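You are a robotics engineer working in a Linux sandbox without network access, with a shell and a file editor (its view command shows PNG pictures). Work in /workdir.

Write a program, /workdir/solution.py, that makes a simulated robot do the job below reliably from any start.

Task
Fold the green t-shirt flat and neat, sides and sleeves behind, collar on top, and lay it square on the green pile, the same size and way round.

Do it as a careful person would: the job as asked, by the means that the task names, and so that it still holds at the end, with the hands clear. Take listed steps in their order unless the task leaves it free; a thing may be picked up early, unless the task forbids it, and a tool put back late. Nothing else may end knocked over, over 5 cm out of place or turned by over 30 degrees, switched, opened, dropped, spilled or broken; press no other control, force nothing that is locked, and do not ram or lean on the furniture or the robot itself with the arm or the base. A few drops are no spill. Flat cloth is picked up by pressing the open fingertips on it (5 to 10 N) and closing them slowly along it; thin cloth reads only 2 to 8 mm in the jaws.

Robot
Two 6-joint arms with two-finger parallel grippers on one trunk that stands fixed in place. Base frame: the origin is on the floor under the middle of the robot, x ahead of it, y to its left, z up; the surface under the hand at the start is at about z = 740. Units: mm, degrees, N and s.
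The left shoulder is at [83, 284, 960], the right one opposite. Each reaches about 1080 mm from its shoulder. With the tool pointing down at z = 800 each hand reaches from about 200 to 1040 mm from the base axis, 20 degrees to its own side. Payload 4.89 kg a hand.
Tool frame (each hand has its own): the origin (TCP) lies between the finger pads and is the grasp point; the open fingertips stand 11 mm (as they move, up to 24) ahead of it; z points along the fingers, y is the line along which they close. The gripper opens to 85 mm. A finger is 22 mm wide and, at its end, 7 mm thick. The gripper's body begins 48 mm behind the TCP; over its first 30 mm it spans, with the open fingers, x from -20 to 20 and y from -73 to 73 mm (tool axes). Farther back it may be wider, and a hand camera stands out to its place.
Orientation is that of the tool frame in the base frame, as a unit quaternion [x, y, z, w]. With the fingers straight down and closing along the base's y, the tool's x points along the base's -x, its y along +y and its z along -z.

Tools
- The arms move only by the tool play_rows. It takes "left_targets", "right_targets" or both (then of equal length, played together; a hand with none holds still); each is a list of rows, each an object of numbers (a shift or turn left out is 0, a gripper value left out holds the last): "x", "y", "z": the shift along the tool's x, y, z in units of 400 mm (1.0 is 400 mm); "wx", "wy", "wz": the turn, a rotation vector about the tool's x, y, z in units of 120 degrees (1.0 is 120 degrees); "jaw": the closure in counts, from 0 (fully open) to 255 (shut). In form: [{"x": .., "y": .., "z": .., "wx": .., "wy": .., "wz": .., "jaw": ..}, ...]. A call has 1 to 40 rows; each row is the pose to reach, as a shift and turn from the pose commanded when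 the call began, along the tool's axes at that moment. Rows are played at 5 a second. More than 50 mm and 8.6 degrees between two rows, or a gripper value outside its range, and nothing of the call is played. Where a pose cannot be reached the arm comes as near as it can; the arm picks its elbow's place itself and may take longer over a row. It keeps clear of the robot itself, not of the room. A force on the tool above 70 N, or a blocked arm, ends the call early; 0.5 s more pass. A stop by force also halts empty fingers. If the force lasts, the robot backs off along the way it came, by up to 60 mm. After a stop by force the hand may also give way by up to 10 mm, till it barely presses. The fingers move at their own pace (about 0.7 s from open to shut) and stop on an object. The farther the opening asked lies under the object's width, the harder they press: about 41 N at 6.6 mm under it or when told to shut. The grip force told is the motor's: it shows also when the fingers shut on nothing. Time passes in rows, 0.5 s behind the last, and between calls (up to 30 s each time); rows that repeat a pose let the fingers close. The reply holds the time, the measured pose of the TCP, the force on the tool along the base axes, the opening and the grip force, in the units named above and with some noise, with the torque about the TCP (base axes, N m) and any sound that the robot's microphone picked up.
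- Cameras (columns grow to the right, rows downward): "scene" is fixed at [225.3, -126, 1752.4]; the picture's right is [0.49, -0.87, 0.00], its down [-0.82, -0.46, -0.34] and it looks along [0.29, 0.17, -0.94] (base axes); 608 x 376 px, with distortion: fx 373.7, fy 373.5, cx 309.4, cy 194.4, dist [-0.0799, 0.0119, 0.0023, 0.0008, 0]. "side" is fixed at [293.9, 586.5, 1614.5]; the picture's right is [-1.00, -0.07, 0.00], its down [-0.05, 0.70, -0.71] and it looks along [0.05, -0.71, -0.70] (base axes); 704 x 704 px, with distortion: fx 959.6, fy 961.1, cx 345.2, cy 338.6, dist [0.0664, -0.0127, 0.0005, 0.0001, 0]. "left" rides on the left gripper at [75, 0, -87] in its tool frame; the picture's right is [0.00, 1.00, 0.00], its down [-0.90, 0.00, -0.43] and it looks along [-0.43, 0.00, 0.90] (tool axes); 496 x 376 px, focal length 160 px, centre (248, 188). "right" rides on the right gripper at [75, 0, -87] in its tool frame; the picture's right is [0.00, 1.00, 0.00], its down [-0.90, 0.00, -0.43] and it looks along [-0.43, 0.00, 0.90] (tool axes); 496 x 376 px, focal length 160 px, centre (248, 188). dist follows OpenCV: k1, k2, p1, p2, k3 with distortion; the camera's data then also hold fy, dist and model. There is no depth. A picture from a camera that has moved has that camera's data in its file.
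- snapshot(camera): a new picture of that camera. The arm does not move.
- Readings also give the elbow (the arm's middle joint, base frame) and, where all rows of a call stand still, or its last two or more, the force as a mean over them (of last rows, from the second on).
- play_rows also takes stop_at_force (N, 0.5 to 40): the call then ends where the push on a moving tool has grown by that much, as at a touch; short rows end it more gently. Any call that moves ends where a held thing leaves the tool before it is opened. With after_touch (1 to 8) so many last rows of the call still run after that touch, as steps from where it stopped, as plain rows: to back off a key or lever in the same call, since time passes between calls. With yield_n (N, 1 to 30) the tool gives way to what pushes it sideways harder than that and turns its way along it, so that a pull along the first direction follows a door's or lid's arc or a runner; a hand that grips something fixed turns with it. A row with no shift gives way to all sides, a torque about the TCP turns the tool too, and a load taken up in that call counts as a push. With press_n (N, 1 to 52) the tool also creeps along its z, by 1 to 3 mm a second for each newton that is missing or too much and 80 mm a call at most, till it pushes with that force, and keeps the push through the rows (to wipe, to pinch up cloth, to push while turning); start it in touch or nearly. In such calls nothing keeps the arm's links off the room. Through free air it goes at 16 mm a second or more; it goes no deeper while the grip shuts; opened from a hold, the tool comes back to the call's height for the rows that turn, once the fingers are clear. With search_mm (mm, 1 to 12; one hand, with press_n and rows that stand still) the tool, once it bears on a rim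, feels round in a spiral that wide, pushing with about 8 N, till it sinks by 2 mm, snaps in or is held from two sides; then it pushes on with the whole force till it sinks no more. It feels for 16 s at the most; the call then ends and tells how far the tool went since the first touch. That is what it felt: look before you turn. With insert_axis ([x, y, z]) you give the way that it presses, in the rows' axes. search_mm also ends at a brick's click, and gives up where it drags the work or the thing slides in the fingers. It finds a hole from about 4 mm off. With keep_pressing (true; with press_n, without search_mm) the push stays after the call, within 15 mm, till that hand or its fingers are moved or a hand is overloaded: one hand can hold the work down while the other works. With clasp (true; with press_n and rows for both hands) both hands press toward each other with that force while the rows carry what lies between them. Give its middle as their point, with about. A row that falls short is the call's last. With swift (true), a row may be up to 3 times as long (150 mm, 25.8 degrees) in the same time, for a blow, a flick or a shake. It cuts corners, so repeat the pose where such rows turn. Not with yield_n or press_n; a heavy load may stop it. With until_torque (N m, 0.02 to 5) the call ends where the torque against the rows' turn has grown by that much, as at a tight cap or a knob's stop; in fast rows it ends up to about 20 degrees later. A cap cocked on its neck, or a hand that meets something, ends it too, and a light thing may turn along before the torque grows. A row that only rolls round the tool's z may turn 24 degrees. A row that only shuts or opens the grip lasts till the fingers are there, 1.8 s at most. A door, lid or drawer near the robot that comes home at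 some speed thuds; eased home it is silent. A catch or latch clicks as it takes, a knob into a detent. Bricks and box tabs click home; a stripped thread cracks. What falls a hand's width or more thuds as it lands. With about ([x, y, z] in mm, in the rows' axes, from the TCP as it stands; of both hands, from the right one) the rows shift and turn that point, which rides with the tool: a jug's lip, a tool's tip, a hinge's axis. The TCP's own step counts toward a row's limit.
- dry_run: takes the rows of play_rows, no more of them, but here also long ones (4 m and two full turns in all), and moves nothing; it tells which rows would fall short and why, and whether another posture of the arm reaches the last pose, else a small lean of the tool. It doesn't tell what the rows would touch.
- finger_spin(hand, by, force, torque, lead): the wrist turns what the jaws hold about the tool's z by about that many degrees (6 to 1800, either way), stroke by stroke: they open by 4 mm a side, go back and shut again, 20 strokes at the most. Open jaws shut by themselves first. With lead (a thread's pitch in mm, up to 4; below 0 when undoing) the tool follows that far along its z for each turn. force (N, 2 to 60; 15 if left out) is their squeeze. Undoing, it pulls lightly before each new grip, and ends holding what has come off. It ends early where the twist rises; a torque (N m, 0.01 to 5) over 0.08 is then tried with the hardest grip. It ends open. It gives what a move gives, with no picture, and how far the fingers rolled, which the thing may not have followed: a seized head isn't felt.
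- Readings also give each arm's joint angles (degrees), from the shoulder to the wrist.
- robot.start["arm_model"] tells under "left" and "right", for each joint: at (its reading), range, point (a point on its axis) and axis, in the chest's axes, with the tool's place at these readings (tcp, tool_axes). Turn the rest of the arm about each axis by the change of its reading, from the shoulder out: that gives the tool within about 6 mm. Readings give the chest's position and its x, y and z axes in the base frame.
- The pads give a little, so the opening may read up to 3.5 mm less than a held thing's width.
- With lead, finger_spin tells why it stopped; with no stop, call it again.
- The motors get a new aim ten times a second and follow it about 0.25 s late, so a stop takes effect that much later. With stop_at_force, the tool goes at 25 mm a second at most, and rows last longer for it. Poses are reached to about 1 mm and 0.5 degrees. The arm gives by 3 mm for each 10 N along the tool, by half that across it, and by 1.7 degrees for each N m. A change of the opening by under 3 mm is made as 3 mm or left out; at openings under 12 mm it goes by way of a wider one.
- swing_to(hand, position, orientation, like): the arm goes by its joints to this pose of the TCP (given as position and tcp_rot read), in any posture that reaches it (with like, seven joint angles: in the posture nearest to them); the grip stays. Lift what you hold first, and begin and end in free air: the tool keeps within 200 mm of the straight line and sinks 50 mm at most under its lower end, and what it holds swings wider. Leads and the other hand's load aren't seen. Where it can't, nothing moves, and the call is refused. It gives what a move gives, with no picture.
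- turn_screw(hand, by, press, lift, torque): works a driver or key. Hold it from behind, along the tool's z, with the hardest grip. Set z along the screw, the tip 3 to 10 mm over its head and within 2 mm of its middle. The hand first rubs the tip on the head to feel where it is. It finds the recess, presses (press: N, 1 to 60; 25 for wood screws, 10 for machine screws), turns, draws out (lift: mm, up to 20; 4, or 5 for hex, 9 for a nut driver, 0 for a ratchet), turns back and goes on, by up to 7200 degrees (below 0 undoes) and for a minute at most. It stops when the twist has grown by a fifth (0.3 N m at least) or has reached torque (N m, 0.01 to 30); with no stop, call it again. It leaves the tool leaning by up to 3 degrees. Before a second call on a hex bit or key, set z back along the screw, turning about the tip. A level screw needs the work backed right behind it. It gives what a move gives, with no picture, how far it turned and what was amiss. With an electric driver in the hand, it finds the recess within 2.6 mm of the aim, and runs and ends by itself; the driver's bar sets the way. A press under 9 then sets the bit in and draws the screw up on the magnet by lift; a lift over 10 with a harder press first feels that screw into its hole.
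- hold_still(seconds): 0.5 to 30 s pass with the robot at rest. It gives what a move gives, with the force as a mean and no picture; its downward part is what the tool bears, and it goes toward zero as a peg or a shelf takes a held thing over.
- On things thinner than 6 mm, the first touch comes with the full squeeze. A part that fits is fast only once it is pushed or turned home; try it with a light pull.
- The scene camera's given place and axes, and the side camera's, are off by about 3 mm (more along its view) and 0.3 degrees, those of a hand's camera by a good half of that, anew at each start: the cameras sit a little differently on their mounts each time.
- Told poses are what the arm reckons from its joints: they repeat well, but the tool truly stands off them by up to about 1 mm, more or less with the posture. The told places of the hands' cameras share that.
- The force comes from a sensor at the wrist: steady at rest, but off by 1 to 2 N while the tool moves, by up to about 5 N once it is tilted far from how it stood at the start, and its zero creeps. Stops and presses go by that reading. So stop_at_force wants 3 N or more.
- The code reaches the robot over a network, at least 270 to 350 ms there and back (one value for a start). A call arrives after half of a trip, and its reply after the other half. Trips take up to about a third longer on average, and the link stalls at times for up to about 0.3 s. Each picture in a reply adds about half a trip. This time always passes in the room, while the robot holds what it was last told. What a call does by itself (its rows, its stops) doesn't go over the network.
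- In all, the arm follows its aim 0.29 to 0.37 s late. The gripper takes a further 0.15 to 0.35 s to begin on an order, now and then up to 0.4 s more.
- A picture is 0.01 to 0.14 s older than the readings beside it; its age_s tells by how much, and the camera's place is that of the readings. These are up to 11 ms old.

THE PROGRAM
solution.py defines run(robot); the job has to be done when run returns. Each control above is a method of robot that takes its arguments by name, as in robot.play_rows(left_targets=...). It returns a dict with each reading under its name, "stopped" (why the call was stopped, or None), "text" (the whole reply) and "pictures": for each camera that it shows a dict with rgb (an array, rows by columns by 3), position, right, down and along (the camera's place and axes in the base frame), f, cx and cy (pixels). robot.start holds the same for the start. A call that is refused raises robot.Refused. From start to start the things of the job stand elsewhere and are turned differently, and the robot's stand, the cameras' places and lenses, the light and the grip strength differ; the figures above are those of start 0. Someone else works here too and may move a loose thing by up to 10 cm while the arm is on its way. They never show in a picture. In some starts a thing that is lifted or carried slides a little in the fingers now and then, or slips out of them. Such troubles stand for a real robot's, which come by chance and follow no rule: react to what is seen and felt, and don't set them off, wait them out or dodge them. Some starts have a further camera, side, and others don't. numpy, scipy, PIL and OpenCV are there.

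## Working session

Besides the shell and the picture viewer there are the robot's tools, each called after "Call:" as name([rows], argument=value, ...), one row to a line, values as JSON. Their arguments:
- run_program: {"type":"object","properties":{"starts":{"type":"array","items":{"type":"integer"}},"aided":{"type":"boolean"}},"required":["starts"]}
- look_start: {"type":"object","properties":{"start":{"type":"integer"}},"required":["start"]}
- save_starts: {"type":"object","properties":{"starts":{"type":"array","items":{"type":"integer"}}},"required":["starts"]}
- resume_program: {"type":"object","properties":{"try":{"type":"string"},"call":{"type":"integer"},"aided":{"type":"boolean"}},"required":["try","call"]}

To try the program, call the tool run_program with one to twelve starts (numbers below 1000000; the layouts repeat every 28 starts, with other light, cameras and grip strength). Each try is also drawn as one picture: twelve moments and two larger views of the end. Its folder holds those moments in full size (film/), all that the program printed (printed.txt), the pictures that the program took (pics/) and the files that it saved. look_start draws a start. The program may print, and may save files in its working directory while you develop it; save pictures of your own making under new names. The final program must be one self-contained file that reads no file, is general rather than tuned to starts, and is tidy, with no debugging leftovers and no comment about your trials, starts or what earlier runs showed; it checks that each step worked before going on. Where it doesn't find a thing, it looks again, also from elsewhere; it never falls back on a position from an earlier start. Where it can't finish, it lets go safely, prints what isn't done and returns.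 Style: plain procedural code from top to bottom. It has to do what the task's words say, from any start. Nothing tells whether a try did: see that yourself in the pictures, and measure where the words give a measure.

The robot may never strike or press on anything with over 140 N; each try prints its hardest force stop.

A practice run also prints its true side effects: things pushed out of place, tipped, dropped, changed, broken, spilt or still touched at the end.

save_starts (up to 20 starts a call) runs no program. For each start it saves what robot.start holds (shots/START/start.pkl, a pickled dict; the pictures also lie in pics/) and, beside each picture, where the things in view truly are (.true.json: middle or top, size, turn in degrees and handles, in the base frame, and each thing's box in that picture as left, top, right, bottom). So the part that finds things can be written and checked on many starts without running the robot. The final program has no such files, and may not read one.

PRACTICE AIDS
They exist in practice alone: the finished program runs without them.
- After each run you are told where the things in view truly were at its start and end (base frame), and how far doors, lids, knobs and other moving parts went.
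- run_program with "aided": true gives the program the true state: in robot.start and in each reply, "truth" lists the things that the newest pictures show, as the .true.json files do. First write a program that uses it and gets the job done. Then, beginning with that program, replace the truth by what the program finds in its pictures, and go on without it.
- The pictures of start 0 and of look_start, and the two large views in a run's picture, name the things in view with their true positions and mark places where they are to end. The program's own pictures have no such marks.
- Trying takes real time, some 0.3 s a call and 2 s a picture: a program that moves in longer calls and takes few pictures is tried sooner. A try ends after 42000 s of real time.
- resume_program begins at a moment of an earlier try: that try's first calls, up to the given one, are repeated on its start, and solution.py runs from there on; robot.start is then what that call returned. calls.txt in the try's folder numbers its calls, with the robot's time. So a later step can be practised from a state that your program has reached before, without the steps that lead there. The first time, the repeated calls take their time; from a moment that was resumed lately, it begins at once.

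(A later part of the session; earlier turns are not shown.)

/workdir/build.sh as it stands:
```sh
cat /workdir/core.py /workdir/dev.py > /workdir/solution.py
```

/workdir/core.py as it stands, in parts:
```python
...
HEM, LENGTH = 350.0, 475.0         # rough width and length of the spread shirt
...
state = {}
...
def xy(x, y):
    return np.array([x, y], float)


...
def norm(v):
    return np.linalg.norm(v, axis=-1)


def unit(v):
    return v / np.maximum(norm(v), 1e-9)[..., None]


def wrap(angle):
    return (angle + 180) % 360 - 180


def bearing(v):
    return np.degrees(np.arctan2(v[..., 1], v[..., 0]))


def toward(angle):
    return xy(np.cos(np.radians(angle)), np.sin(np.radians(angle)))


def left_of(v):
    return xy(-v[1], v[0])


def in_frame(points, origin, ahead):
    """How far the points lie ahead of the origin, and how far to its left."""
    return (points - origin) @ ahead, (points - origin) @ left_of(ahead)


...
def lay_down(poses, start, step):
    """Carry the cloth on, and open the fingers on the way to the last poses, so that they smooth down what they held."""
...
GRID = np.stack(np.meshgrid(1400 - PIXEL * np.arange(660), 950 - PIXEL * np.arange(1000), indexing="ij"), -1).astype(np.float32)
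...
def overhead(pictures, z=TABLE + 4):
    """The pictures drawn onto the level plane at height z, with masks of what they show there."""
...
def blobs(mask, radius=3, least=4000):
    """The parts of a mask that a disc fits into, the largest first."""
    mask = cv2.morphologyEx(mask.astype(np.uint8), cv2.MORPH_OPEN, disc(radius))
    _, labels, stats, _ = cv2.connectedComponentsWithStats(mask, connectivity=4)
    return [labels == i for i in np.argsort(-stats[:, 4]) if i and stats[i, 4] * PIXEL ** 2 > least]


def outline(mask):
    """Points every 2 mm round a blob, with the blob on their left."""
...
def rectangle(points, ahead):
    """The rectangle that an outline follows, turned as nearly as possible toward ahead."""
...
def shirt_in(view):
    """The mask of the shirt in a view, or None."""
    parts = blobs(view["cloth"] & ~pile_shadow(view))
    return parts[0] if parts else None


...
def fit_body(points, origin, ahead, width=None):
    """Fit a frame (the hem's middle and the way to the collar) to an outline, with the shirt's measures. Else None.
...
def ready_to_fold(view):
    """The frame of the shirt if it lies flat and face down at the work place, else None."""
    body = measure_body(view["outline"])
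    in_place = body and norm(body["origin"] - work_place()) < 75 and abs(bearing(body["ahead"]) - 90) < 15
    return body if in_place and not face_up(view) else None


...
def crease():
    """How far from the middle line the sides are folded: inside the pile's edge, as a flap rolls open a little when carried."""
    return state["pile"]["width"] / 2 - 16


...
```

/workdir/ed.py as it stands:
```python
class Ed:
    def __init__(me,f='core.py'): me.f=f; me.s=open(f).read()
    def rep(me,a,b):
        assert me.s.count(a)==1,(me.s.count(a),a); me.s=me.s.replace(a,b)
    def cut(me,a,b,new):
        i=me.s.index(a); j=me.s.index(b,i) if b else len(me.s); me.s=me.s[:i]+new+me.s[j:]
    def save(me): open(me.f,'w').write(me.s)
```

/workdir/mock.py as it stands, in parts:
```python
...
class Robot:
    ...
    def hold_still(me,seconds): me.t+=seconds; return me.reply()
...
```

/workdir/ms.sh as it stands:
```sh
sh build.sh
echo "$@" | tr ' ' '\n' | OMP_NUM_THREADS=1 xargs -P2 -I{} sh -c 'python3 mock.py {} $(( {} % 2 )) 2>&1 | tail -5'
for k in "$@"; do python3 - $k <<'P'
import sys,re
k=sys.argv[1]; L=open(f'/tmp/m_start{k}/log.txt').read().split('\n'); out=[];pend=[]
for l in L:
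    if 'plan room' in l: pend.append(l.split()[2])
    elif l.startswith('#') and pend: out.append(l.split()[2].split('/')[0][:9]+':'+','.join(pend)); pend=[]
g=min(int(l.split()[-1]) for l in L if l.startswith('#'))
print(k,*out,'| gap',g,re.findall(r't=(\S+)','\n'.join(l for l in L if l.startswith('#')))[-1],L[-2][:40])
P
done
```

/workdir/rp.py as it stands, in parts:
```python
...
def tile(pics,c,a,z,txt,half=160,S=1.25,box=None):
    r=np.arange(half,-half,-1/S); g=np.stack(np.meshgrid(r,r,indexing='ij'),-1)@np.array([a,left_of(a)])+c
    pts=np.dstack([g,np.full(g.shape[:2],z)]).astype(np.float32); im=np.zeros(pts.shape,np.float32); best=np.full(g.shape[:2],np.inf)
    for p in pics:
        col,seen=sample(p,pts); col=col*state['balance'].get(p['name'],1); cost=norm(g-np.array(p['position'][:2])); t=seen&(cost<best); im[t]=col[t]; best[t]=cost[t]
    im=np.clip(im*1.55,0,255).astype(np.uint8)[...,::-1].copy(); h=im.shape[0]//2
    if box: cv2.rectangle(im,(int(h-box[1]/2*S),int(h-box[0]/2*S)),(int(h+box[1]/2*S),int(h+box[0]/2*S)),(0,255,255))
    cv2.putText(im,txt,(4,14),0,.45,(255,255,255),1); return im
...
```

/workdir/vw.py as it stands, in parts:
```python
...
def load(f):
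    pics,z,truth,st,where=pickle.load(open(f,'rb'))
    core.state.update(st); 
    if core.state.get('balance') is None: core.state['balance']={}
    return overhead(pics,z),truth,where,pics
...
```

```bash
cd /workdir && python3 - <<'P'
import pickle,glob
for f in sorted(glob.glob('/tmp/rp_017*.pkl')):
    rec,st=pickle.load(open(f,'rb')); print(f[8:-4],*[t for t,_ in rec])
P
cat > edit18.py <<'P'
from ed import Ed
e=Ed()
e.rep("STEPS = 22   ","STEPS = 28   ")
e.rep('''def fit_body(points, origin, ahead, width=None):
    """Fit a frame (the hem's middle and the way to the collar) to an outline, with the shirt's measures. Else None.

    Given the spread shirt's width, the middle line is reckoned from a side that is still unfolded, if there is just one.
    """''','''def fit_body(points, origin, ahead, width=None, aside=0):
    """Fit a frame (the hem's middle and the way to the collar) to an outline, with the shirt's measures. Else None.

    Given the spread shirt's width, the middle line is reckoned from a side that is still unfolded, if there is just one.
    The line passes the collar by aside, on its left.
    """''')
e.rep('''        ahead = unit(collar.mean(0) - waist) if collar_shows or not width else ahead
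''','''        ahead = unit(collar.mean(0) + aside * left_of(ahead) - waist) if collar_shows or not width else ahead
''')
e.rep('''    return dict(origin=origin, ahead=ahead, length=(collar.mean(0) - origin) @ ahead, width=width or sides[0] - sides[1])
''','''    return dict(origin=origin, ahead=ahead, aside=aside, length=(collar.mean(0) - origin) @ ahead,
                width=width or sides[0] - sides[1], neck=norm(collar[0] - collar[1]))
''')
e.rep('''    if not body or body["width"] < 0.92 * HEM or body["length"] < 0.96 * LENGTH:
        return None
''','''    if not body or body["width"] < 0.92 * HEM or body["length"] < 0.96 * LENGTH or body["neck"] < 80:
        return None
''')
e.rep('''    square = abs((hem[1] - hem[0]) @ body["ahead"]) < 45 and abs(sides[:, :4]).max() < 24
''','''    slant = (hem[1] - hem[0]) @ body["ahead"]
''')
e.rep('''    return body if square and min(shoulders.max(), -shoulders.min()) > 0.44 * HEM else None
''','''    if abs(slant) > 45 or abs(sides[:, :4]).max() > 24 or min(shoulders.max(), -shoulders.min()) < 0.44 * HEM:
        return None
    # Cloth that lies askew pulls straight when it is carried, so the middle line is turned halfway toward square with the hem.
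    return fit_body(points, body["origin"], body["ahead"], aside=0.53 * slant)
''')
e.rep('''    low = origin + out * (crease() - 3 * way)
    high = origin + ahead * LENGTH + out * (crease() + 1 + 7 * way)  ''','''    low = origin + out * crease()
    high = origin + ahead * LENGTH + out * (crease() + 1 + 5 * way)  ''')
e.rep('''body["origin"], body["ahead"], body["width"])
''','''body["origin"], body["ahead"], body["width"], body["aside"])
''')
e.rep('toward(goal - 89)','toward(goal - 90)')
e.rep('''        return False
    lay_down(poses, 4, 30)
''','''        return False
    state["robot"].hold_still(seconds=0.5)         # the hanging shirt comes to rest
    lay_down(poses, 4, 30)
''')
e.rep('''    centred = abs(collar) < 26 and abs(collar - (low[1] + high[1]) / 2) < 22 and norm(mark[0] - pile["flame"]) < 40
''','''    middle = (low[1] + high[1]) / 4                # between the pile's middle and the shirt's own
    centred = abs(collar - middle) < 25 and norm(mark[0] - pile["flame"]) < 40
''')
e.rep('steps_left < 9:     ','steps_left < 12:    ')
e.save()
P
python3 edit18.py && diff core_017.py core.py; awk 'length>130' core.py; grep -n "hold_still" mock.py dev.py
```

```text
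017_start400 a20 hem55 hem97 READY fs fs pk PILE 
017_start401 a20 hem^72 READY fs fs pk PILE rel a^17 a29 a^54 hem76 flat^99 READY fs fs pk PILE 
017_start402 a20 hem^66 READY fs pk PILE 
017_start403 a20 hem^73 hem101 hem101 a101 hem88 hem^98 READY fs fs pk PILE 
017_start404 a20 a56 hem95 READY fs fs pk PILE 
017_start405 a20 hem61 READY fs fs pk PILE col rel a15 hem33 a^66 a^68 hem77 flat^102 READY fs fs pk PILE col rel a13 a31 a^76 hem77 flat^100 READY fs fs pk PILE 
017_start406 a20 hem^71 hem95 READY fs fs pk PILE edge col rel a^18 a^56 hem76 READY fs fs pk PILE 
017_start407 a19 hem56 hem93 READY fs fs pk PILE col rel a^23 a^69 hem74 hem84 hem88 hem86 hem60 hem^84 hem^88 a^14 a18 hem^31 a^41 a57 a62 a60 hem64 hem92 READY fs fs pk PILE col rel
017_start408 a20 hem55 READY fs fs pk PILE edge col a^21 hem^62 hem88 hem92 READY fs fs pk PILE 
017_start409 a19 hem60 READY fs pk PILE rel a^17 a41 a62 a^73 flat^103 READY fs fs pk PILE 
017_start410 a21 hem^72 hem100 READY fs fs pk PILE 
017_start411 a20 hem^79 hem101 READY fs fs pk PILE col rel a^18 a35 a73 hem75 READY fs fs pk PILE edge col a^17 a30 a56 hem78 READY fs fs fs pk PILE col rel a^19 a32 a67 a^74 hem76 flat^103 hem103 hem103 hem85
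18c18
< STEPS = 22                         # the most steps that are spent on spreading and folding
---
> STEPS = 28                         # the most steps that are spent on spreading and folding
771c771
< def fit_body(points, origin, ahead, width=None):
---
> def fit_body(points, origin, ahead, width=None, aside=0):
774a775
>     The line passes the collar by aside, on its left.
789c790
<         ahead = unit(collar.mean(0) - waist) if collar_shows or not width else ahead
---
>         ahead = unit(collar.mean(0) + aside * left_of(ahead) - waist) if collar_shows or not width else ahead
793c794,795
<     return dict(origin=origin, ahead=ahead, length=(collar.mean(0) - origin) @ ahead, width=width or sides[0] - sides[1])
---
>     return dict(origin=origin, ahead=ahead, aside=aside, length=(collar.mean(0) - origin) @ ahead,
>                 width=width or sides[0] - sides[1], neck=norm(collar[0] - collar[1]))
806c808
<     if not body or body["width"] < 0.92 * HEM or body["length"] < 0.96 * LENGTH:
---
>     if not body or body["width"] < 0.92 * HEM or body["length"] < 0.96 * LENGTH or body["neck"] < 80:
809c811
<     square = abs((hem[1] - hem[0]) @ body["ahead"]) < 45 and abs(sides[:, :4]).max() < 24
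---
>     slant = (hem[1] - hem[0]) @ body["ahead"]
812c814,817
<     return body if square and min(shoulders.max(), -shoulders.min()) > 0.44 * HEM else None
---
>     if abs(slant) > 45 or abs(sides[:, :4]).max() > 24 or min(shoulders.max(), -shoulders.min()) < 0.44 * HEM:
>         return None
>     # Cloth that lies askew pulls straight when it is carried, so the middle line is turned halfway toward square with the hem.
>     return fit_body(points, body["origin"], body["ahead"], aside=0.53 * slant)
1013,1014c1018,1019
<     low = origin + out * (crease() - 3 * way)
<     high = origin + ahead * LENGTH + out * (crease() + 1 + 7 * way)     # at the shoulder, the upper flap draws tighter
---
>     low = origin + out * crease()
>     high = origin + ahead * LENGTH + out * (crease() + 1 + 5 * way)     # at the shoulder, the upper flap draws tighter
1032c1037
<             body = view and fit_body(view["outline"], body["origin"], body["ahead"], body["width"])
---
>             body = view and fit_body(view["outline"], body["origin"], body["ahead"], body["width"], body["aside"])
1068c1073
<         keys += [(final + toward(goal - 89) * out, top + z, goal) for out, z in descent]
---
>         keys += [(final + toward(goal - 90) * out, top + z, goal) for out, z in descent]
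1078a1084
>     state["robot"].hold_still(seconds=0.5)         # the hanging shirt comes to rest
1118c1124,1125
<     centred = abs(collar) < 26 and abs(collar - (low[1] + high[1]) / 2) < 22 and norm(mark[0] - pile["flame"]) < 40
---
>     middle = (low[1] + high[1]) / 4                # between the pile's middle and the shirt's own
>     centred = abs(collar - middle) < 25 and norm(mark[0] - pile["flame"]) < 40
1157c1164
<                 if there and steps_left < 9:               # too few are left to spread and fold it anew
---
>                 if there and steps_left < 12:              # too few are left to spread and fold it anew
mock.py:70:    def hold_still(me,seconds): me.t+=seconds; return me.reply()
```

```bash
cd /workdir && python3 - <<'P'
import pickle,numpy as np
N,R=pickle.load(open('e31.pkl','rb')); R=np.array(R)
print(np.sort(R[:,3]).round()); print(np.sort(R[:,2]).round())
P
cat > e36.py <<'P'
from rp import *
for f in sorted(glob.glob('/tmp/rp_017*.pkl')):
    rec,st=pickle.load(open(f,'rb')); state.update(st)
    for i,(tag,pics) in enumerate(rec):
        if tag=='READY':
            view=overhead(pics); m=shirt_in(view); view.update(shirt=m,outline=outline(m)); b=ready_to_fold(view)
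            print(f[8:-4],i,b and ('aside %.0f neck %.0f W %.0f L %.0f dir %.1f'%(b['aside'],b['neck'],b['width'],b['length'],bearing(b['ahead'])), np.round(b['origin'])),flush=True)
P
OMP_NUM_THREADS=1 timeout 300 python3 e36.py
```

```text
[ 73.  73.  75.  81.  83.  85.  85.  85.  87.  88.  89.  90.  91.  91.
  91.  91.  91.  92.  92.  93.  93.  93.  94.  94.  94.  95.  95.  95.
  96.  96.  96.  96.  97.  98.  98.  98.  98.  98.  99.  99. 100. 101.
 102. 102. 102. 103. 103. 104. 104. 104. 104. 105. 108. 108. 108. 109.
 109. 109. 110. 111. 111. 111.]
[-26. -25. -24. -21. -19. -17. -16. -13. -12. -11.  -9.  -9.  -9.  -7.
  -6.  -6.  -5.  -1.   1.   3.   3.   4.   5.   6.   6.   7.   7.   7.
   8.   9.   9.   9.   9.  10.  10.  10.  11.  12.  12.  13.  13.  14.
  14.  14.  15.  17.  17.  17.  17.  17.  17.  18.  18.  19.  20.  21.
  22.  22.  23.  28.  28.  33.]
017_start400 3 ('aside 2 neck 95 W 345 L 485 dir 90.3', array([550., -57.]))
017_start401 2 ('aside 5 neck 99 W 350 L 474 dir 89.2', array([ 557., -189.]))
017_start401 12 ('aside 6 neck 92 W 344 L 460 dir 91.4', array([ 546., -172.]))
017_start402 2 None
017_start403 7 ('aside 4 neck 108 W 352 L 483 dir 87.4', array([682., -40.]))
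017_start404 3 ('aside 11 neck 104 W 347 L 466 dir 88.6', array([731., -71.]))
017_start405 2 ('aside 17 neck 97 W 334 L 463 dir 84.5', array([ 786., -103.]))
017_start405 13 ('aside -3 neck 111 W 348 L 479 dir 90.6', array([ 784., -107.]))
017_start405 23 ('aside -5 neck 106 W 352 L 479 dir 88.1', array([ 782., -111.]))
017_start406 3 ('aside 4 neck 91 W 347 L 482 dir 90.1', array([637., -41.]))
017_start406 11 ('aside 2 neck 85 W 344 L 470 dir 88.4', array([640., -21.]))
017_start407 3 ('aside 4 neck 102 W 356 L 470 dir 92.0', array([553.,  83.]))
017_start407 26 ('aside -10 neck 91 W 342 L 474 dir 91.9', array([557.,  85.]))
017_start408 2 ('aside 12 neck 96 W 343 L 470 dir 86.3', array([545., -59.]))
017_start408 11 None
017_start409 2 ('aside 15 neck 96 W 347 L 477 dir 86.5', array([ 552., -187.]))
017_start409 11 ('aside 1 neck 101 W 352 L 476 dir 88.2', array([ 550., -174.]))
017_start410 3 ('aside 7 neck 90 W 356 L 481 dir 87.9', array([558., -77.]))
017_start411 3 ('aside 5 neck 96 W 354 L 482 dir 88.9', array([ 559., -159.]))
017_start411 12 ('aside -8 neck 83 W 326 L 488 dir 94.7', array([ 558., -179.]))
017_start411 21 ('aside -6 neck 85 W 330 L 473 dir 92.1', array([ 556., -171.]))
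```

```bash
cd /workdir && timeout 500 sh ms.sh 3 15; cp core.py solution.py
```

```text
3 draw_out:28 draw_out:36 lay_by_he:18 lay_by_he:20 fold_side:60 fold_side:60 fold_hem:24 carry_to_:-3 | gap 17 211.9 The shirt lies folded on the pile.
15 draw_out:40 draw_out:43 lay_by_he:-999,-22,11 lay_by_he:-999,-22,11 fold_side:60 fold_side:21 fold_hem:21 carry_to_:23 take_back:20 draw_out:22 draw_out:80 draw_out:40 draw_out:36 lay_by_he:-999,-22,11 lay_by_he:-999,-22,11 fold_side:60 fold_side:24 fold_hem:21 carry_to_:23 | gap 29 450.0 The shirt lies folded on the pile.
```

```bash
cd /workdir && cp core.py core_018.py && cmp core.py solution.py && python3 -c "import solution" && grep -nE "open\(|pickle|VAR|imwrite|truth" solution.py; python3 -m pyflakes solution.py 2>/dev/null
```

```text
733:def lies_open(points):
750:    best, slack = None, 1.6 if lies_open(points) else 1
907:    grip, inward = tip_grip(points, np.argmax(points @ toward(140 if lies_open(points) else 90)))
```

Call:
run_program(starts=[412,413,414,415,416,417,418,419,420,421,422,423], aided=false)

```text
start 412: the program ran to its end; ended at 233 s after 95 calls; force stops 0; side effects: none; picture: runs/018_start412/film.png
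truly, at the start (base frame, mm): green t-shirt middle [667.0, 26.0, 766.0], its own corners (two of the hem, then the upper outer ends) [[615.0, -3.0, 746.0], [635.0, 47.0, 742.0], [680.0, -6.0, 741.0], [648.0, 171.0, 747.0]], the middle of its top edge [702.0, 69.0, 742.0], 20% lying open; folded green t-shirt middle [644.0, -474.0, 771.0], turned -65.0 degrees; folded green t-shirt middle [646.0, -481.0, 750.0], turned -67.0 degrees
truly, at the end (base frame, mm): green t-shirt middle [654.0, -472.0, 795.0], its own corners (two of the hem, then the upper outer ends) [[718.0, -381.0, 783.0], [764.0, -534.0, 780.0], [688.0, -442.0, 792.0], [721.0, -448.0, 802.0]], the middle of its top edge [764.0, -421.0, 767.0], 29% lying open; folded green t-shirt middle [644.0, -474.0, 771.0], turned -65.0 degrees; folded green t-shirt middle [646.0, -481.0, 750.0], turned -67.0 degrees
The shirt lies folded on the pile.

start 413: the program ran to its end; ended at 240 s after 95 calls; force stops 0; side effects: none; picture: runs/018_start413/film.png
truly, at the start (base frame, mm): green t-shirt middle [451.0, -32.0, 766.0], its own corners (two of the hem, then the upper outer ends) [[391.0, -35.0, 746.0], [432.0, 0.0, 742.0], [448.0, -67.0, 741.0], [500.0, 105.0, 747.0]], the middle of its top edge [501.0, -10.0, 742.0], 20% lying open; folded green t-shirt middle [457.0, -385.0, 771.0], turned -98.0 degrees; folded green t-shirt middle [453.0, -399.0, 750.0], turned -101.0 degrees
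truly, at the end (base frame, mm): green t-shirt middle [454.0, -383.0, 796.0], its own corners (two of the hem, then the upper outer ends) [[555.0, -367.0, 792.0], [538.0, -450.0, 788.0], [507.0, -371.0, 794.0], [481.0, -421.0, 806.0]], the middle of its top edge [579.0, -390.0, 779.0], 27% lying open; folded green t-shirt middle [457.0, -385.0, 771.0], turned -98.0 degrees; folded green t-shirt middle [453.0, -399.0, 750.0], turned -101.0 degrees
The shirt lies folded on the pile.

start 414: the program ran to its end; ended at 474 s after 188 calls; force stops 0; side effects: none; picture: runs/018_start414/film.png
truly, at the start (base frame, mm): green t-shirt middle [507.0, 17.0, 766.0], its own corners (two of the hem, then the upper outer ends) [[455.0, -11.0, 746.0], [477.0, 38.0, 742.0], [521.0, -15.0, 741.0], [492.0, 163.0, 747.0]], the middle of its top edge [544.0, 59.0, 742.0], 21% lying open; folded green t-shirt middle [603.0, -454.0, 771.0], turned -111.0 degrees; folded green t-shirt middle [599.0, -458.0, 750.0], turned -114.0 degrees
truly, at the end (base frame, mm): green t-shirt middle [604.0, -455.0, 796.0], its own corners (two of the hem, then the upper outer ends) [[723.0, -442.0, 787.0], [662.0, -547.0, 791.0], [618.0, -524.0, 806.0], [625.0, -493.0, 809.0]], the middle of its top edge [723.0, -487.0, 780.0], 28% lying open; folded green t-shirt middle [603.0, -454.0, 771.0], turned -111.0 degrees; folded green t-shirt middle [599.0, -458.0, 750.0], turned -114.0 degrees
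The shirt lies folded on the pile.

start 415: the program ran to its end; ended at 690 s after 263 calls; force stops 0; side effects: none; picture: runs/018_start415/film.png
truly, at the start (base frame, mm): green t-shirt middle [535.0, -173.0, 766.0], its own corners (two of the hem, then the upper outer ends) [[480.0, -197.0, 746.0], [506.0, -150.0, 742.0], [545.0, -206.0, 741.0], [531.0, -27.0, 747.0]], the middle of its top edge [574.0, -134.0, 742.0], 21% lying open; folded green t-shirt middle [582.0, -604.0, 771.0], turned -71.0 degrees; folded green t-shirt middle [584.0, -606.0, 750.0], turned -73.0 degrees
truly, at the end (base frame, mm): green t-shirt middle [576.0, -606.0, 795.0], its own corners (two of the hem, then the upper outer ends) [[664.0, -530.0, 786.0], [694.0, -653.0, 787.0], [622.0, -547.0, 790.0], [637.0, -617.0, 796.0]], the middle of its top edge [691.0, -564.0, 783.0], 26% lying open; folded green t-shirt middle [582.0, -604.0, 771.0], turned -71.0 degrees; folded green t-shirt middle [584.0, -606.0, 750.0], turned -73.0 degrees
The shirt lies folded on the pile.

start 416: the program ran to its end; ended at 282 s after 111 calls; force stops 0; side effects: none; picture: runs/018_start416/film.png
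truly, at the start (base frame, mm): green t-shirt middle [546.0, 41.0, 766.0], its own corners (two of the hem, then the upper outer ends) [[494.0, 10.0, 746.0], [514.0, 60.0, 742.0], [560.0, 9.0, 741.0], [525.0, 185.0, 747.0]], the middle of its top edge [580.0, 84.0, 742.0], 20% lying open; folded green t-shirt middle [540.0, -440.0, 771.0], turned -73.0 degrees; folded green t-shirt middle [542.0, -442.0, 750.0], turned -75.0 degrees
truly, at the end (base frame, mm): green t-shirt middle [536.0, -439.0, 798.0], its own corners (two of the hem, then the upper outer ends) [[616.0, -361.0, 785.0], [654.0, -478.0, 790.0], [558.0, -427.0, 794.0], [581.0, -487.0, 804.0]], the middle of its top edge [645.0, -404.0, 783.0], 25% lying open; folded green t-shirt middle [540.0, -440.0, 771.0], turned -73.0 degrees; folded green t-shirt middle [542.0, -442.0, 750.0], turned -75.0 degrees
The shirt lies folded on the pile.

start 417: the program ran to its end; ended at 235 s after 95 calls; force stops 0; side effects: none; picture: runs/018_start417/film.png
truly, at the start (base frame, mm): green t-shirt middle [681.0, 86.0, 766.0], its own corners (two of the hem, then the upper outer ends) [[625.0, 65.0, 746.0], [654.0, 111.0, 742.0], [690.0, 52.0, 741.0], [686.0, 232.0, 747.0]], the middle of its top edge [723.0, 122.0, 742.0], 20% lying open; folded green t-shirt middle [759.0, -379.0, 771.0], turned -84.0 degrees; folded green t-shirt middle [761.0, -383.0, 750.0], turned -86.0 degrees
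truly, at the end (base frame, mm): green t-shirt middle [755.0, -384.0, 796.0], its own corners (two of the hem, then the upper outer ends) [[847.0, -345.0, 788.0], [864.0, -431.0, 790.0], [818.0, -387.0, 786.0], [770.0, -436.0, 794.0]], the middle of its top edge [883.0, -359.0, 776.0], 26% lying open; folded green t-shirt middle [759.0, -379.0, 771.0], turned -84.0 degrees; folded green t-shirt middle [761.0, -383.0, 750.0], turned -86.0 degrees
The shirt lies folded on the pile.

start 418: the program ran to its end; ended at 664 s after 255 calls; force stops 0; side effects: none; picture: runs/018_start418/film.png
truly, at the start (base frame, mm): green t-shirt middle [406.0, -15.0, 766.0], its own corners (two of the hem, then the upper outer ends) [[347.0, -16.0, 746.0], [389.0, 18.0, 742.0], [403.0, -50.0, 741.0], [459.0, 121.0, 747.0]], the middle of its top edge [458.0, 5.0, 742.0], 20% lying open; folded green t-shirt middle [523.0, -392.0, 771.0], turned -84.0 degrees; folded green t-shirt middle [526.0, -397.0, 750.0], turned -87.0 degrees
truly, at the end (base frame, mm): green t-shirt middle [529.0, -393.0, 797.0], its own corners (two of the hem, then the upper outer ends) [[625.0, -335.0, 785.0], [623.0, -444.0, 793.0], [590.0, -443.0, 805.0], [546.0, -442.0, 806.0]], the middle of its top edge [645.0, -363.0, 782.0], 25% lying open; folded green t-shirt middle [523.0, -392.0, 771.0], turned -84.0 degrees; folded green t-shirt middle [526.0, -397.0, 750.0], turned -87.0 degrees
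The shirt lies folded on the pile.

start 419: the program ran to its end; ended at 240 s after 95 calls; force stops 0; side effects: none; picture: runs/018_start419/film.png
truly, at the start (base frame, mm): green t-shirt middle [606.0, -108.0, 766.0], its own corners (two of the hem, then the upper outer ends) [[546.0, -107.0, 746.0], [589.0, -75.0, 742.0], [602.0, -143.0, 741.0], [663.0, 26.0, 747.0]], the middle of its top edge [658.0, -89.0, 742.0], 20% lying open; folded green t-shirt middle [641.0, -443.0, 771.0], turned -96.0 degrees; folded green t-shirt middle [638.0, -456.0, 750.0], turned -98.0 degrees
truly, at the end (base frame, mm): green t-shirt middle [646.0, -447.0, 796.0], its own corners (two of the hem, then the upper outer ends) [[730.0, -430.0, 797.0], [724.0, -523.0, 784.0], [714.0, -420.0, 797.0], [672.0, -509.0, 808.0]], the middle of its top edge [766.0, -448.0, 777.0], 26% lying open; folded green t-shirt middle [641.0, -443.0, 771.0], turned -96.0 degrees; folded green t-shirt middle [638.0, -456.0, 750.0], turned -98.0 degrees
The shirt lies folded on the pile.

start 420: the program ran to its end; ended at 271 s after 109 calls; force stops 0; side effects: none; picture: runs/018_start420/film.png
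truly, at the start (base frame, mm): green t-shirt middle [404.0, 13.0, 766.0], its own corners (two of the hem, then the upper outer ends) [[345.0, 7.0, 746.0], [384.0, 44.0, 742.0], [404.0, -22.0, 741.0], [444.0, 153.0, 747.0]], the middle of its top edge [454.0, 38.0, 742.0], 20% lying open; folded green t-shirt middle [486.0, -365.0, 771.0], turned -114.0 degrees; folded green t-shirt middle [481.0, -367.0, 750.0], turned -117.0 degrees
truly, at the end (base frame, mm): green t-shirt middle [474.0, -363.0, 796.0], its own corners (two of the hem, then the upper outer ends) [[580.0, -376.0, 787.0], [534.0, -477.0, 786.0], [475.0, -372.0, 786.0], [508.0, -423.0, 811.0]], the middle of its top edge [576.0, -417.0, 787.0], 26% lying open; folded green t-shirt middle [486.0, -365.0, 771.0], turned -114.0 degrees; folded green t-shirt middle [481.0, -367.0, 750.0], turned -117.0 degrees
The shirt lies folded on the pile.

start 421: the program ran to its end; ended at 983 s after 376 calls; force stops 0; side effects: none; picture: runs/018_start421/film.png
truly, at the start (base frame, mm): green t-shirt middle [366.0, -85.0, 766.0], its own corners (two of the hem, then the upper outer ends) [[306.0, -88.0, 746.0], [347.0, -53.0, 742.0], [363.0, -120.0, 741.0], [414.0, 53.0, 747.0]], the middle of its top edge [416.0, -63.0, 742.0], 20% lying open; folded green t-shirt middle [428.0, -357.0, 771.0], turned -75.0 degrees; folded green t-shirt middle [430.0, -358.0, 750.0], turned -78.0 degrees
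truly, at the end (base frame, mm): green t-shirt middle [429.0, -354.0, 796.0], its own corners (two of the hem, then the upper outer ends) [[503.0, -276.0, 800.0], [536.0, -398.0, 787.0], [464.0, -300.0, 793.0], [468.0, -342.0, 803.0]], the middle of its top edge [543.0, -333.0, 782.0], 26% lying open; folded green t-shirt middle [428.0, -357.0, 771.0], turned -75.0 degrees; folded green t-shirt middle [430.0, -358.0, 750.0], turned -78.0 degrees
The shirt lies folded on the pile.

start 422: the program ran to its end; ended at 283 s after 111 calls; force stops 0; side effects: none; picture: runs/018_start422/film.png
truly, at the start (base frame, mm): green t-shirt middle [557.0, 42.0, 766.0], its own corners (two of the hem, then the upper outer ends) [[509.0, 8.0, 746.0], [524.0, 59.0, 742.0], [574.0, 12.0, 741.0], [524.0, 184.0, 747.0]], the middle of its top edge [588.0, 88.0, 742.0], 20% lying open; folded green t-shirt middle [616.0, -265.0, 771.0], turned -105.0 degrees; folded green t-shirt middle [612.0, -275.0, 750.0], turned -108.0 degrees
truly, at the end (base frame, mm): green t-shirt middle [612.0, -268.0, 795.0], its own corners (two of the hem, then the upper outer ends) [[736.0, -243.0, 783.0], [692.0, -352.0, 799.0], [655.0, -245.0, 789.0], [636.0, -347.0, 805.0]], the middle of its top edge [731.0, -306.0, 785.0], 27% lying open; folded green t-shirt middle [616.0, -265.0, 771.0], turned -105.0 degrees; folded green t-shirt middle [612.0, -275.0, 750.0], turned -108.0 degrees
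The shirt lies folded on the pile.

start 423: the program ran to its end; ended at 433 s after 173 calls; force stops 0; side effects: none; picture: runs/018_start423/film.png
truly, at the start (base frame, mm): green t-shirt middle [592.0, -86.0, 766.0], its own corners (two of the hem, then the upper outer ends) [[537.0, -110.0, 746.0], [563.0, -63.0, 742.0], [602.0, -119.0, 741.0], [589.0, 60.0, 747.0]], the middle of its top edge [631.0, -47.0, 742.0], 20% lying open; folded green t-shirt middle [620.0, -555.0, 771.0], turned -79.0 degrees; folded green t-shirt middle [623.0, -557.0, 750.0], turned -81.0 degrees
truly, at the end (base frame, mm): green t-shirt middle [614.0, -554.0, 795.0], its own corners (two of the hem, then the upper outer ends) [[703.0, -482.0, 787.0], [716.0, -600.0, 793.0], [655.0, -529.0, 786.0], [681.0, -569.0, 798.0]], the middle of its top edge [739.0, -534.0, 782.0], 29% lying open; folded green t-shirt middle [620.0, -555.0, 771.0], turned -79.0 degrees; folded green t-shirt middle [623.0, -557.0, 750.0], turned -81.0 degrees
The shirt lies folded on the pile.
```

```bash
cd /workdir && cmp core.py solution.py && cmp core_018.py solution.py && echo same && ls -d runs/018* | OMP_NUM_THREADS=1 timeout 560 xargs -P2 -n1 python3 rp.py; cat e28.py
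```

```text
same
runs/018_start412 pile [ 645. -478.] 25 232x210 work [ 700. -180.] 
     a20 hem60 READY fs pk 
     PILE@121 u -109 133 v -117 108 W 224 out  8  8 col  -1 rel   4 flame  38  -3 turn  -2 []
    
runs/018_start413 pile [ 452. -387.] -8 231x209 work [ 555. -180.] 
     a20 hem58 READY fs fs pk 
     PILE@122 u -119 127 v  -98 112 W 210 out  8  5 col  12 rel   5 flame  14  -1 turn   1 []
    
runs/018_start414 pile [ 597. -456.] -21 232x210 work [ 636. -180.] 
     a20 hem57 READY fs fs fs fs fs a50 hem74 READY fs fs pk 
     PILE@229 u -119 133 v -108 119 W 227 out  8  9 col  15 rel   9 flame  14  -9 turn   1 []
    
runs/018_start415 pile [ 578. -607.] 19 232x210 work [ 636. -180.] 
     a20 hem^66 READY fs fs pk 
     PILE@122 u -130 120 v -111 101 W 211 out  7  7 col -41 rel -36 flame   9  -9 turn  -3 ['col', 'rel']
     a^17 a36 hem62 hem79 hem63 flat^100 READY fs fs pk 
     PILE@309 u -122 129 v -111 106 W 217 out 15 11 col   4 rel   6 flame   9  -2 turn  -2 []
    
runs/018_start416 pile [ 537. -443.] 17 232x210 work [ 642. -180.] 
     a20 hem^74 hem100 READY fs fs pk 
     PILE@141 u -120 123 v -102 106 W 208 out  9  5 col   4 rel   2 flame  15  -6 turn  -0 []
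    
runs/018_start417 pile [ 756. -384.] 6 231x208 work [ 730. -180.] 
     a20 hem^64 READY fs fs pk 
     PILE@121 u -121 131 v -110  99 W 209 out 11  7 col   8 rel  14 flame  20  -8 turn  -2 []
    
runs/018_start419 pile [ 640. -444.] -6 231x210 work [ 640. -180.] 
     a20 hem^78 READY fs fs pk 
     PILE@122 u -112 135 v -112 106 W 219 out 12 12 col  10 rel  13 flame  24  -6 turn  -0 []
    
runs/018_start418 pile [ 521. -392.] 6 233x211 work [ 555. -180.] 
     a19 hem59 hem96 READY fs fs pk 
     PILE@140 u -119 123 v -106 120 W 226 out 11  8 col  33 rel  26 flame   9   9 turn   0 ['col', 'rel']
     a31 a^77 hem76 flat^102 READY fs fs pk 
     PILE@300 u -111 134 v -108 106 W 214 out 12  9 col  19 rel  21 flame  27   5 turn  -1 []
    
runs/018_start420 pile [ 478. -365.] -24 232x210 work [ 555. -151.] 
     a20 a55 hem91 READY fs fs pk 
     PILE@139 u -126 115 v -114 107 W 221 out  5 12 col  -8 rel  -5 flame   4   3 turn  -2 []
    
runs/018_start422 pile [ 614. -269.] -16 232x210 work [588. -67.] 
     a20 hem55 hem96 READY fs fs pk 
     PILE@142 u -119 136 v -110 108 W 218 out 10  6 col  -6 rel  -5 flame   9  -2 turn  -2 []
    
runs/018_start421 pile [ 427. -358.] 15 231x209 work [ 555. -157.] 
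     a20 a53 flat98 READY fs fs pk 
     PILE@138 u -118 123 v -114 116 W 230 out 10 16 col  10 rel   9 flame  13  11 turn  -1 ['out']
     a^19 a34 a59 hem76 hem^82 a^70 hem72 hem90 hem90 hem93 hem81 flat^105 READY fs fs pk 
     PILE@429 u -116 126 v -103 112 W 215 out  9  6 col  -6 rel -10 flame  15  -6 turn   1 []
    
runs/018_start423 pile [ 615. -558.] 11 231x210 work [ 638. -180.] 
     a20 a^64 a56 a^68 a55 a56 hem70 READY fs fs pk 
     PILE@211 u -124 129 v -108 117 W 226 out  7  8 col  -1 rel  -5 flame  10  -4 turn   1 []
    
from rp import *
import sys
T=[]
for k in sys.argv[2:]:
    rec,st=pickle.load(open(f'/tmp/rp_{sys.argv[1]}_start{k}.pkl','rb')); state.update(st); pile=state['pile']
    for i,(tag,pics) in enumerate(rec):
        if tag.startswith('PILE'):
            pk=rec[i-1][1]; view=overhead(pk,TABLE+12); pts=outline(shirt_in(view)); r=rectangle(pts,xy(0,1)); a=-facing(pts,xy(0,-1))
            T.append(np.hstack([tile(pk,r['centre'],a,TABLE+14,f'{k} W{r["width"]:.0f} L{r["length"]:.0f}',box=(244,215),S=1),
               tile(pics[1:],pile['centre']+3*pile['ahead']+3*left_of(pile['ahead']),pile['ahead'],795,tag,box=(244,215),S=1)]))
while len(T)%3: T.append(T[0]*0)
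rows=[np.hstack(T[i:i+3]) for i in range(0,len(T),3)]
for n in range(0,len(rows),4): cv2.imwrite(f'pics/e28_{n//4}.png',np.vstack(rows[n:n+4]))
```

```bash
cd /workdir && ls runs/018_start412 runs/018_start412/film; cat runs/018_start412/printed.txt; python3 - <<'P'
import numpy as np
D={412:((654,-472),(764,-421),(644,-474),-65),413:((454,-383),(579,-390),(457,-385),-98),414:((604,-455),(723,-487),(603,-454),-111),
415:((576,-606),(691,-564),(582,-604),-71),416:((536,-439),(645,-404),(540,-440),-73),417:((755,-384),(883,-359),(759,-379),-84),
418:((529,-393),(645,-363),(523,-392),-84),419:((646,-447),(766,-448),(641,-443),-96),420:((474,-363),(576,-417),(486,-365),-114),
421:((429,-354),(543,-333),(428,-357),-75),422:((612,-268),(731,-306),(616,-265),-105),423:((614,-554),(739,-534),(620,-555),-79)}
for k,(m,n,p,y) in D.items():
    a=np.radians(y+90); A=np.array([np.cos(a),np.sin(a)]); L=np.array([-A[1],A[0]]); m,n,p=map(np.array,(m,n,p))
    print(k,'middle vs pile: along %4.0f across %4.0f | neck along %4.0f across: vs pile %4.0f, vs own middle %4.0f'%((m-p)@A,(m-p)@L,(n-p)@A,(n-p)@L,(n-m)@L))
P
```

```text
runs/018_start412:
calls.txt
film
film.png
pics
printed.txt
solution.py

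runs/018_start412/film:
00_0s.png
01_22s.png
02_35s.png
03_52s.png
04_69s.png
05_88s.png
06_110s.png
07_123s.png
08_150s.png
09_181s.png
10_206s.png
11_233s.png
The shirt lies folded on the pile.
412 middle vs pile: along   10 across   -2 | neck along  131 across: vs pile   -3, vs own middle   -0
413 middle vs pile: along   -3 across    2 | neck along  122 across: vs pile   12, vs own middle   10
414 middle vs pile: along    1 across   -1 | neck along  124 across: vs pile   12, vs own middle   13
415 middle vs pile: along   -6 across    0 | neck along  116 across: vs pile    2, vs own middle    2
416 middle vs pile: along   -4 across    2 | neck along  111 across: vs pile    4, vs own middle    2
417 middle vs pile: along   -5 across   -5 | neck along  125 across: vs pile    7, vs own middle   11
418 middle vs pile: along    6 across   -2 | neck along  124 across: vs pile   16, vs own middle   18
419 middle vs pile: along    5 across   -3 | neck along  125 across: vs pile    8, vs own middle   12
420 middle vs pile: along  -12 across   -3 | neck along  103 across: vs pile  -11, vs own middle   -8
421 middle vs pile: along    2 across    3 | neck along  117 across: vs pile   -7, vs own middle   -9
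422 middle vs pile: along   -3 across   -4 | neck along  122 across: vs pile  -10, vs own middle   -6
423 middle vs pile: along   -6 across    2 | neck along  121 across: vs pile   -2, vs own middle   -4
```

```bash
cd /workdir && OMP_NUM_THREADS=1 python3 e28.py 018 412 413 414 415 416 417 418 419 420 421 422 423; python3 - <<'P'
from rp import *
T=[]
for k in range(412,424):
    rec,st=pickle.load(open(f'/tmp/rp_018_start{k}.pkl','rb')); state.update(st); pile=state['pile']
    tag,pics=[r for r in rec if r[0].startswith('PILE')][-1]
    T.append(tile(pics[1:],pile['centre']+3*pile['ahead']+3*left_of(pile['ahead']),pile['ahead'],795,str(k),box=(244,215),S=1.5,half=155))
cv2.imwrite('pics/final018.png',np.vstack([np.hstack(T[i:i+4]) for i in (0,4,8)]))
P
python3 -c "
from PIL import Image; print(Image.open('/workdir/runs/018_start412/film.png').size, Image.open('/workdir/runs/018_start412/film/11_233s.png').size)"
```

```text
(1280, 1000) (640, 400)
```

View /workdir/pics/final018.png

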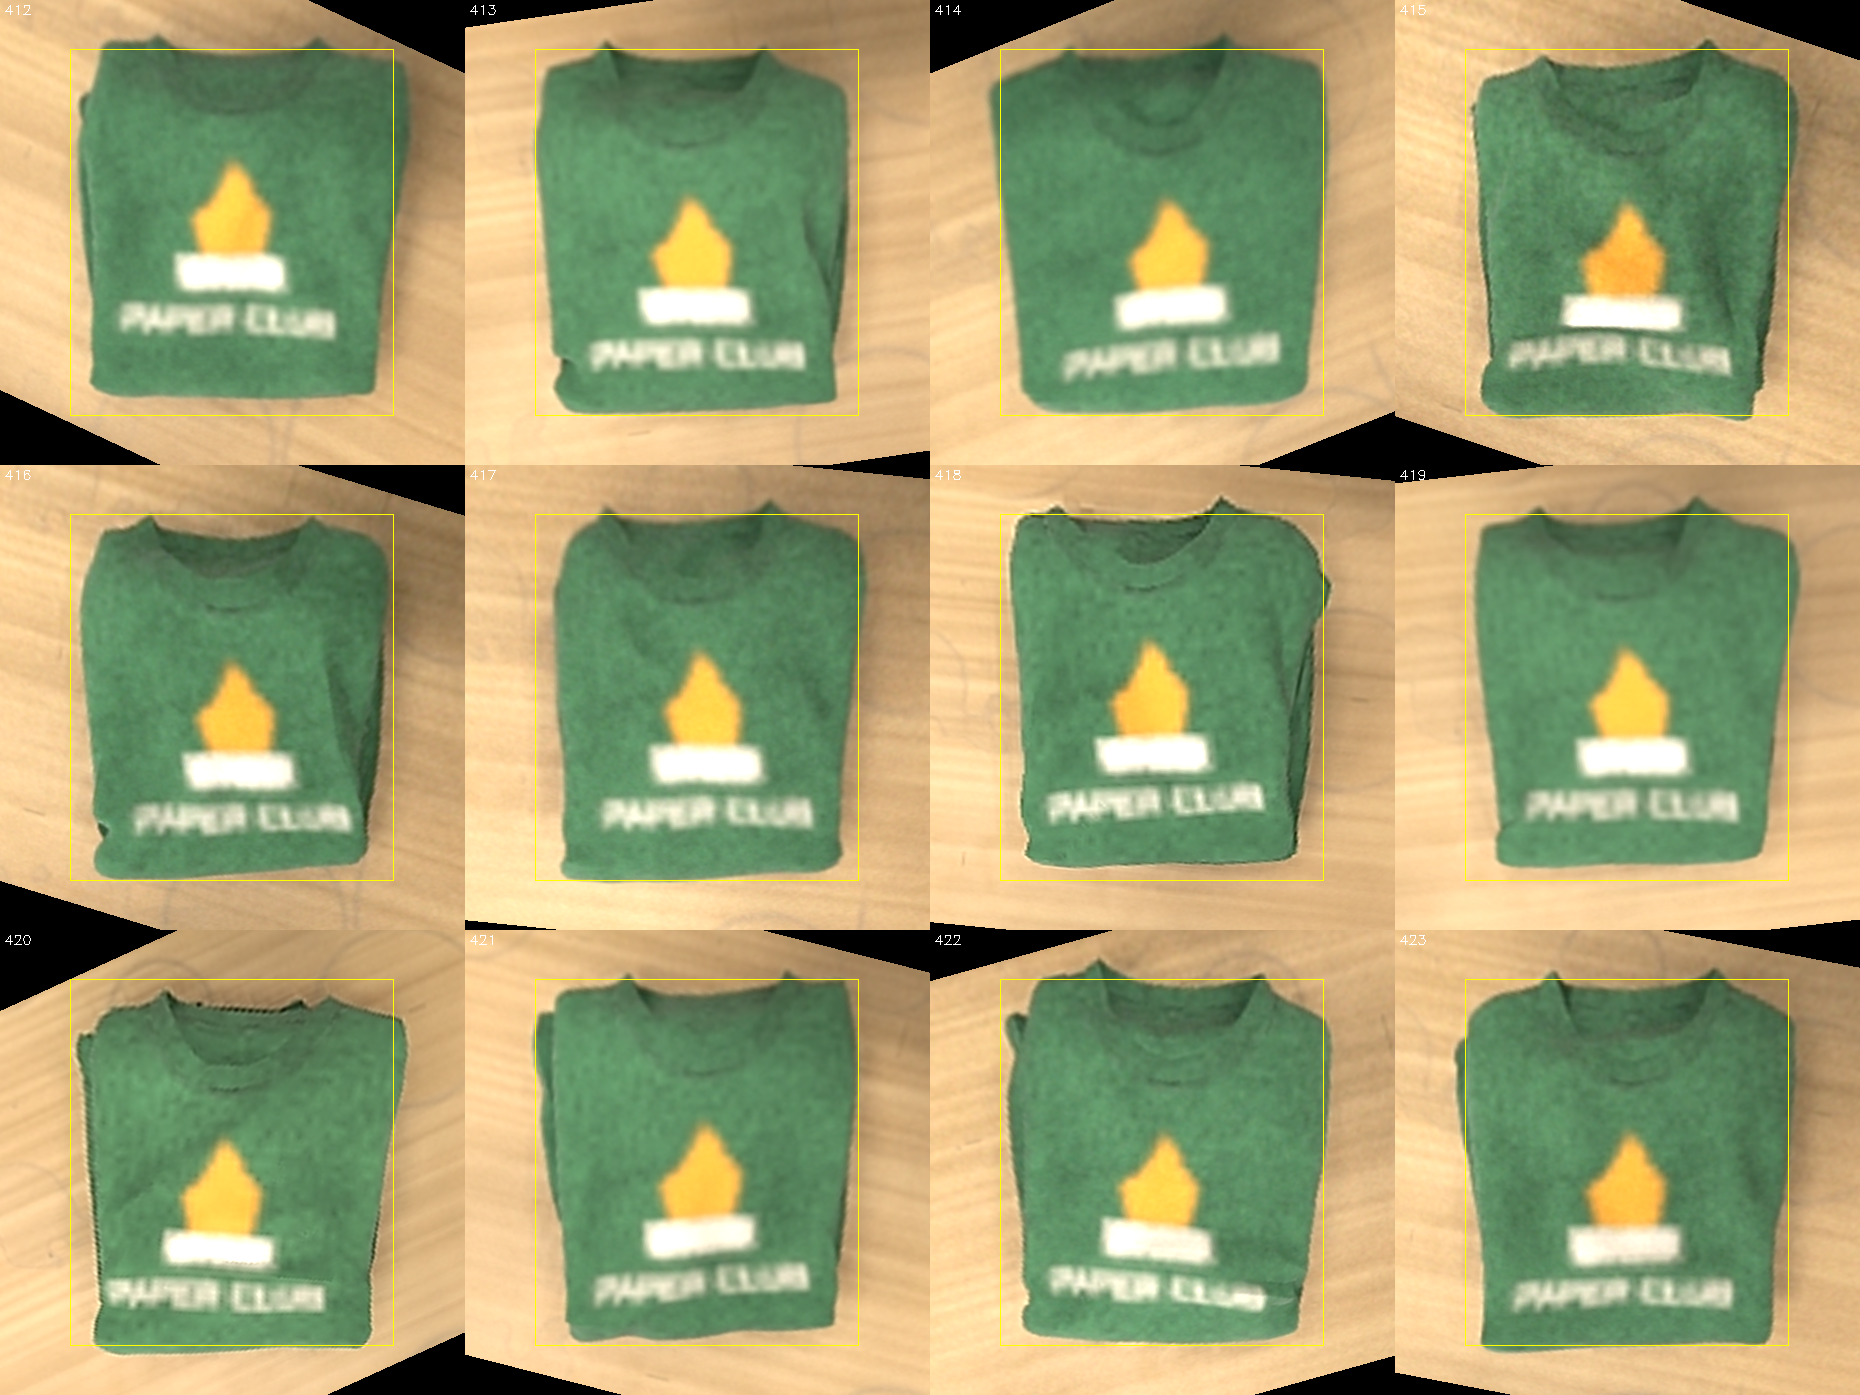

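```bash
cd /workdir && OMP_NUM_THREADS=1 python3 - <<'P'
from rp import *
TRUE={412:((644,-474),-65),413:((457,-385),-98),414:((603,-454),-111),415:((582,-604),-71),416:((540,-440),-73),417:((759,-379),-84),
418:((523,-392),-84),419:((641,-443),-96),420:((486,-365),-114),421:((428,-357),-75),422:((616,-265),-105),423:((620,-555),-79)}
for k,(c,yaw) in TRUE.items():
    rec,st=pickle.load(open(f'/tmp/rp_018_start{k}.pkl','rb')); state.update(st); pile=state['pile']
    tag,pics=[r for r in rec if r[0].startswith('PILE')][-1]
    view=overhead(pics[1:],792); part=min(blobs(view['cloth'],3,25000),key=lambda p:norm(GRID[p].mean(0)-c)); pts=outline(part)
    A=toward(yaw+90); u,v=in_frame(pts,xy(*c),A); box=rectangle(pts,A)
    out=abs(np.array(in_frame(pts,box['centre'],box['ahead']))).max(1)-xy(box['length'],box['width'])/2
    print(k,'size-pile L%+4.0f W%+4.0f | edges front%+4.0f back%+4.0f left%+4.0f right%+4.0f | beyond own rectangle %2.0f %2.0f | turn %+.1f'%(np.ptp(u)-244,np.ptp(v)-215,u.max()-122,-u.min()-122,v.max()-107.5,-v.min()-107.5,*out,wrap(bearing(box['ahead'])-yaw-90)))
P
head -12 runs/018_start414/calls.txt | cut -c1-220; grep -ilE "thud|slip|left the|drop|refus|stopp" runs/018*/calls.txt; grep -ihE "thud|slip|left the|drop|refus" runs/018*/calls.txt | cut -c1-200 | head -20
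python3 - <<'P'
import glob,cv2,numpy as np
T=[]
for k in range(412,424):
    im=cv2.imread(f'/workdir/runs/018_start{k}/film.png'); im=im[600:1000,:640].copy(); cv2.putText(im,str(k),(560,390),0,.8,(0,0,255),2); T.append(im)
cv2.imwrite('/workdir/pics/ends018.png',np.vstack([np.hstack(T[i:i+3]) for i in (0,3,6,9)]))
P
```

```text
412 size-pile L  -3 W  +8 | edges front  +9 back -12 left  -4 right +13 | beyond own rectangle  7  8 | turn -2.4
413 size-pile L  +1 W  -5 | edges front  +0 back  +1 left  +1 right  -6 | beyond own rectangle  8  5 | turn +0.6
414 size-pile L  +7 W +11 | edges front  +6 back  +1 left  +7 right  +4 | beyond own rectangle  9  8 | turn +0.8
415 size-pile L  +8 W  +2 | edges front  +2 back  +6 left  -3 right  +6 | beyond own rectangle 14 11 | turn -2.5
416 size-pile L  -4 W  -8 | edges front  -4 back  +0 left  -3 right  -5 | beyond own rectangle  8  5 | turn +0.1
417 size-pile L  +8 W  -6 | edges front  +6 back  +2 left -13 right  +7 | beyond own rectangle 10  8 | turn -1.9
418 size-pile L  +0 W  -1 | edges front +10 back -10 left  -3 right  +2 | beyond own rectangle 12 10 | turn -1.8
419 size-pile L  +1 W  +3 | edges front +12 back -10 left  -3 right  +7 | beyond own rectangle 12 12 | turn -0.9
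420 size-pile L  -4 W  +6 | edges front -14 back +10 left  -4 right +10 | beyond own rectangle  5 12 | turn -2.3
421 size-pile L  -2 W  +1 | edges front  +3 back  -5 left  +4 right  -3 | beyond own rectangle  8  6 | turn +0.9
422 size-pile L +11 W  +1 | edges front +14 back  -3 left  -6 right  +7 | beyond own rectangle 10  5 | turn -2.2
423 size-pile L +10 W +12 | edges front  +3 back  +8 left  +8 right  +4 | beyond own rectangle  8  8 | turn +0.7
1 2.9 s play_rows
2 3.2 s snapshot
3 3.8 s snapshot
4 7.2 s play_rows
5 7.6 s snapshot
6 8.2 s snapshot
7 11.7 s play_rows
8 12.1 s snapshot
9 14.4 s play_rows
10 14.8 s snapshot
11 18.5 s play_rows
12 18.9 s snapshot
```

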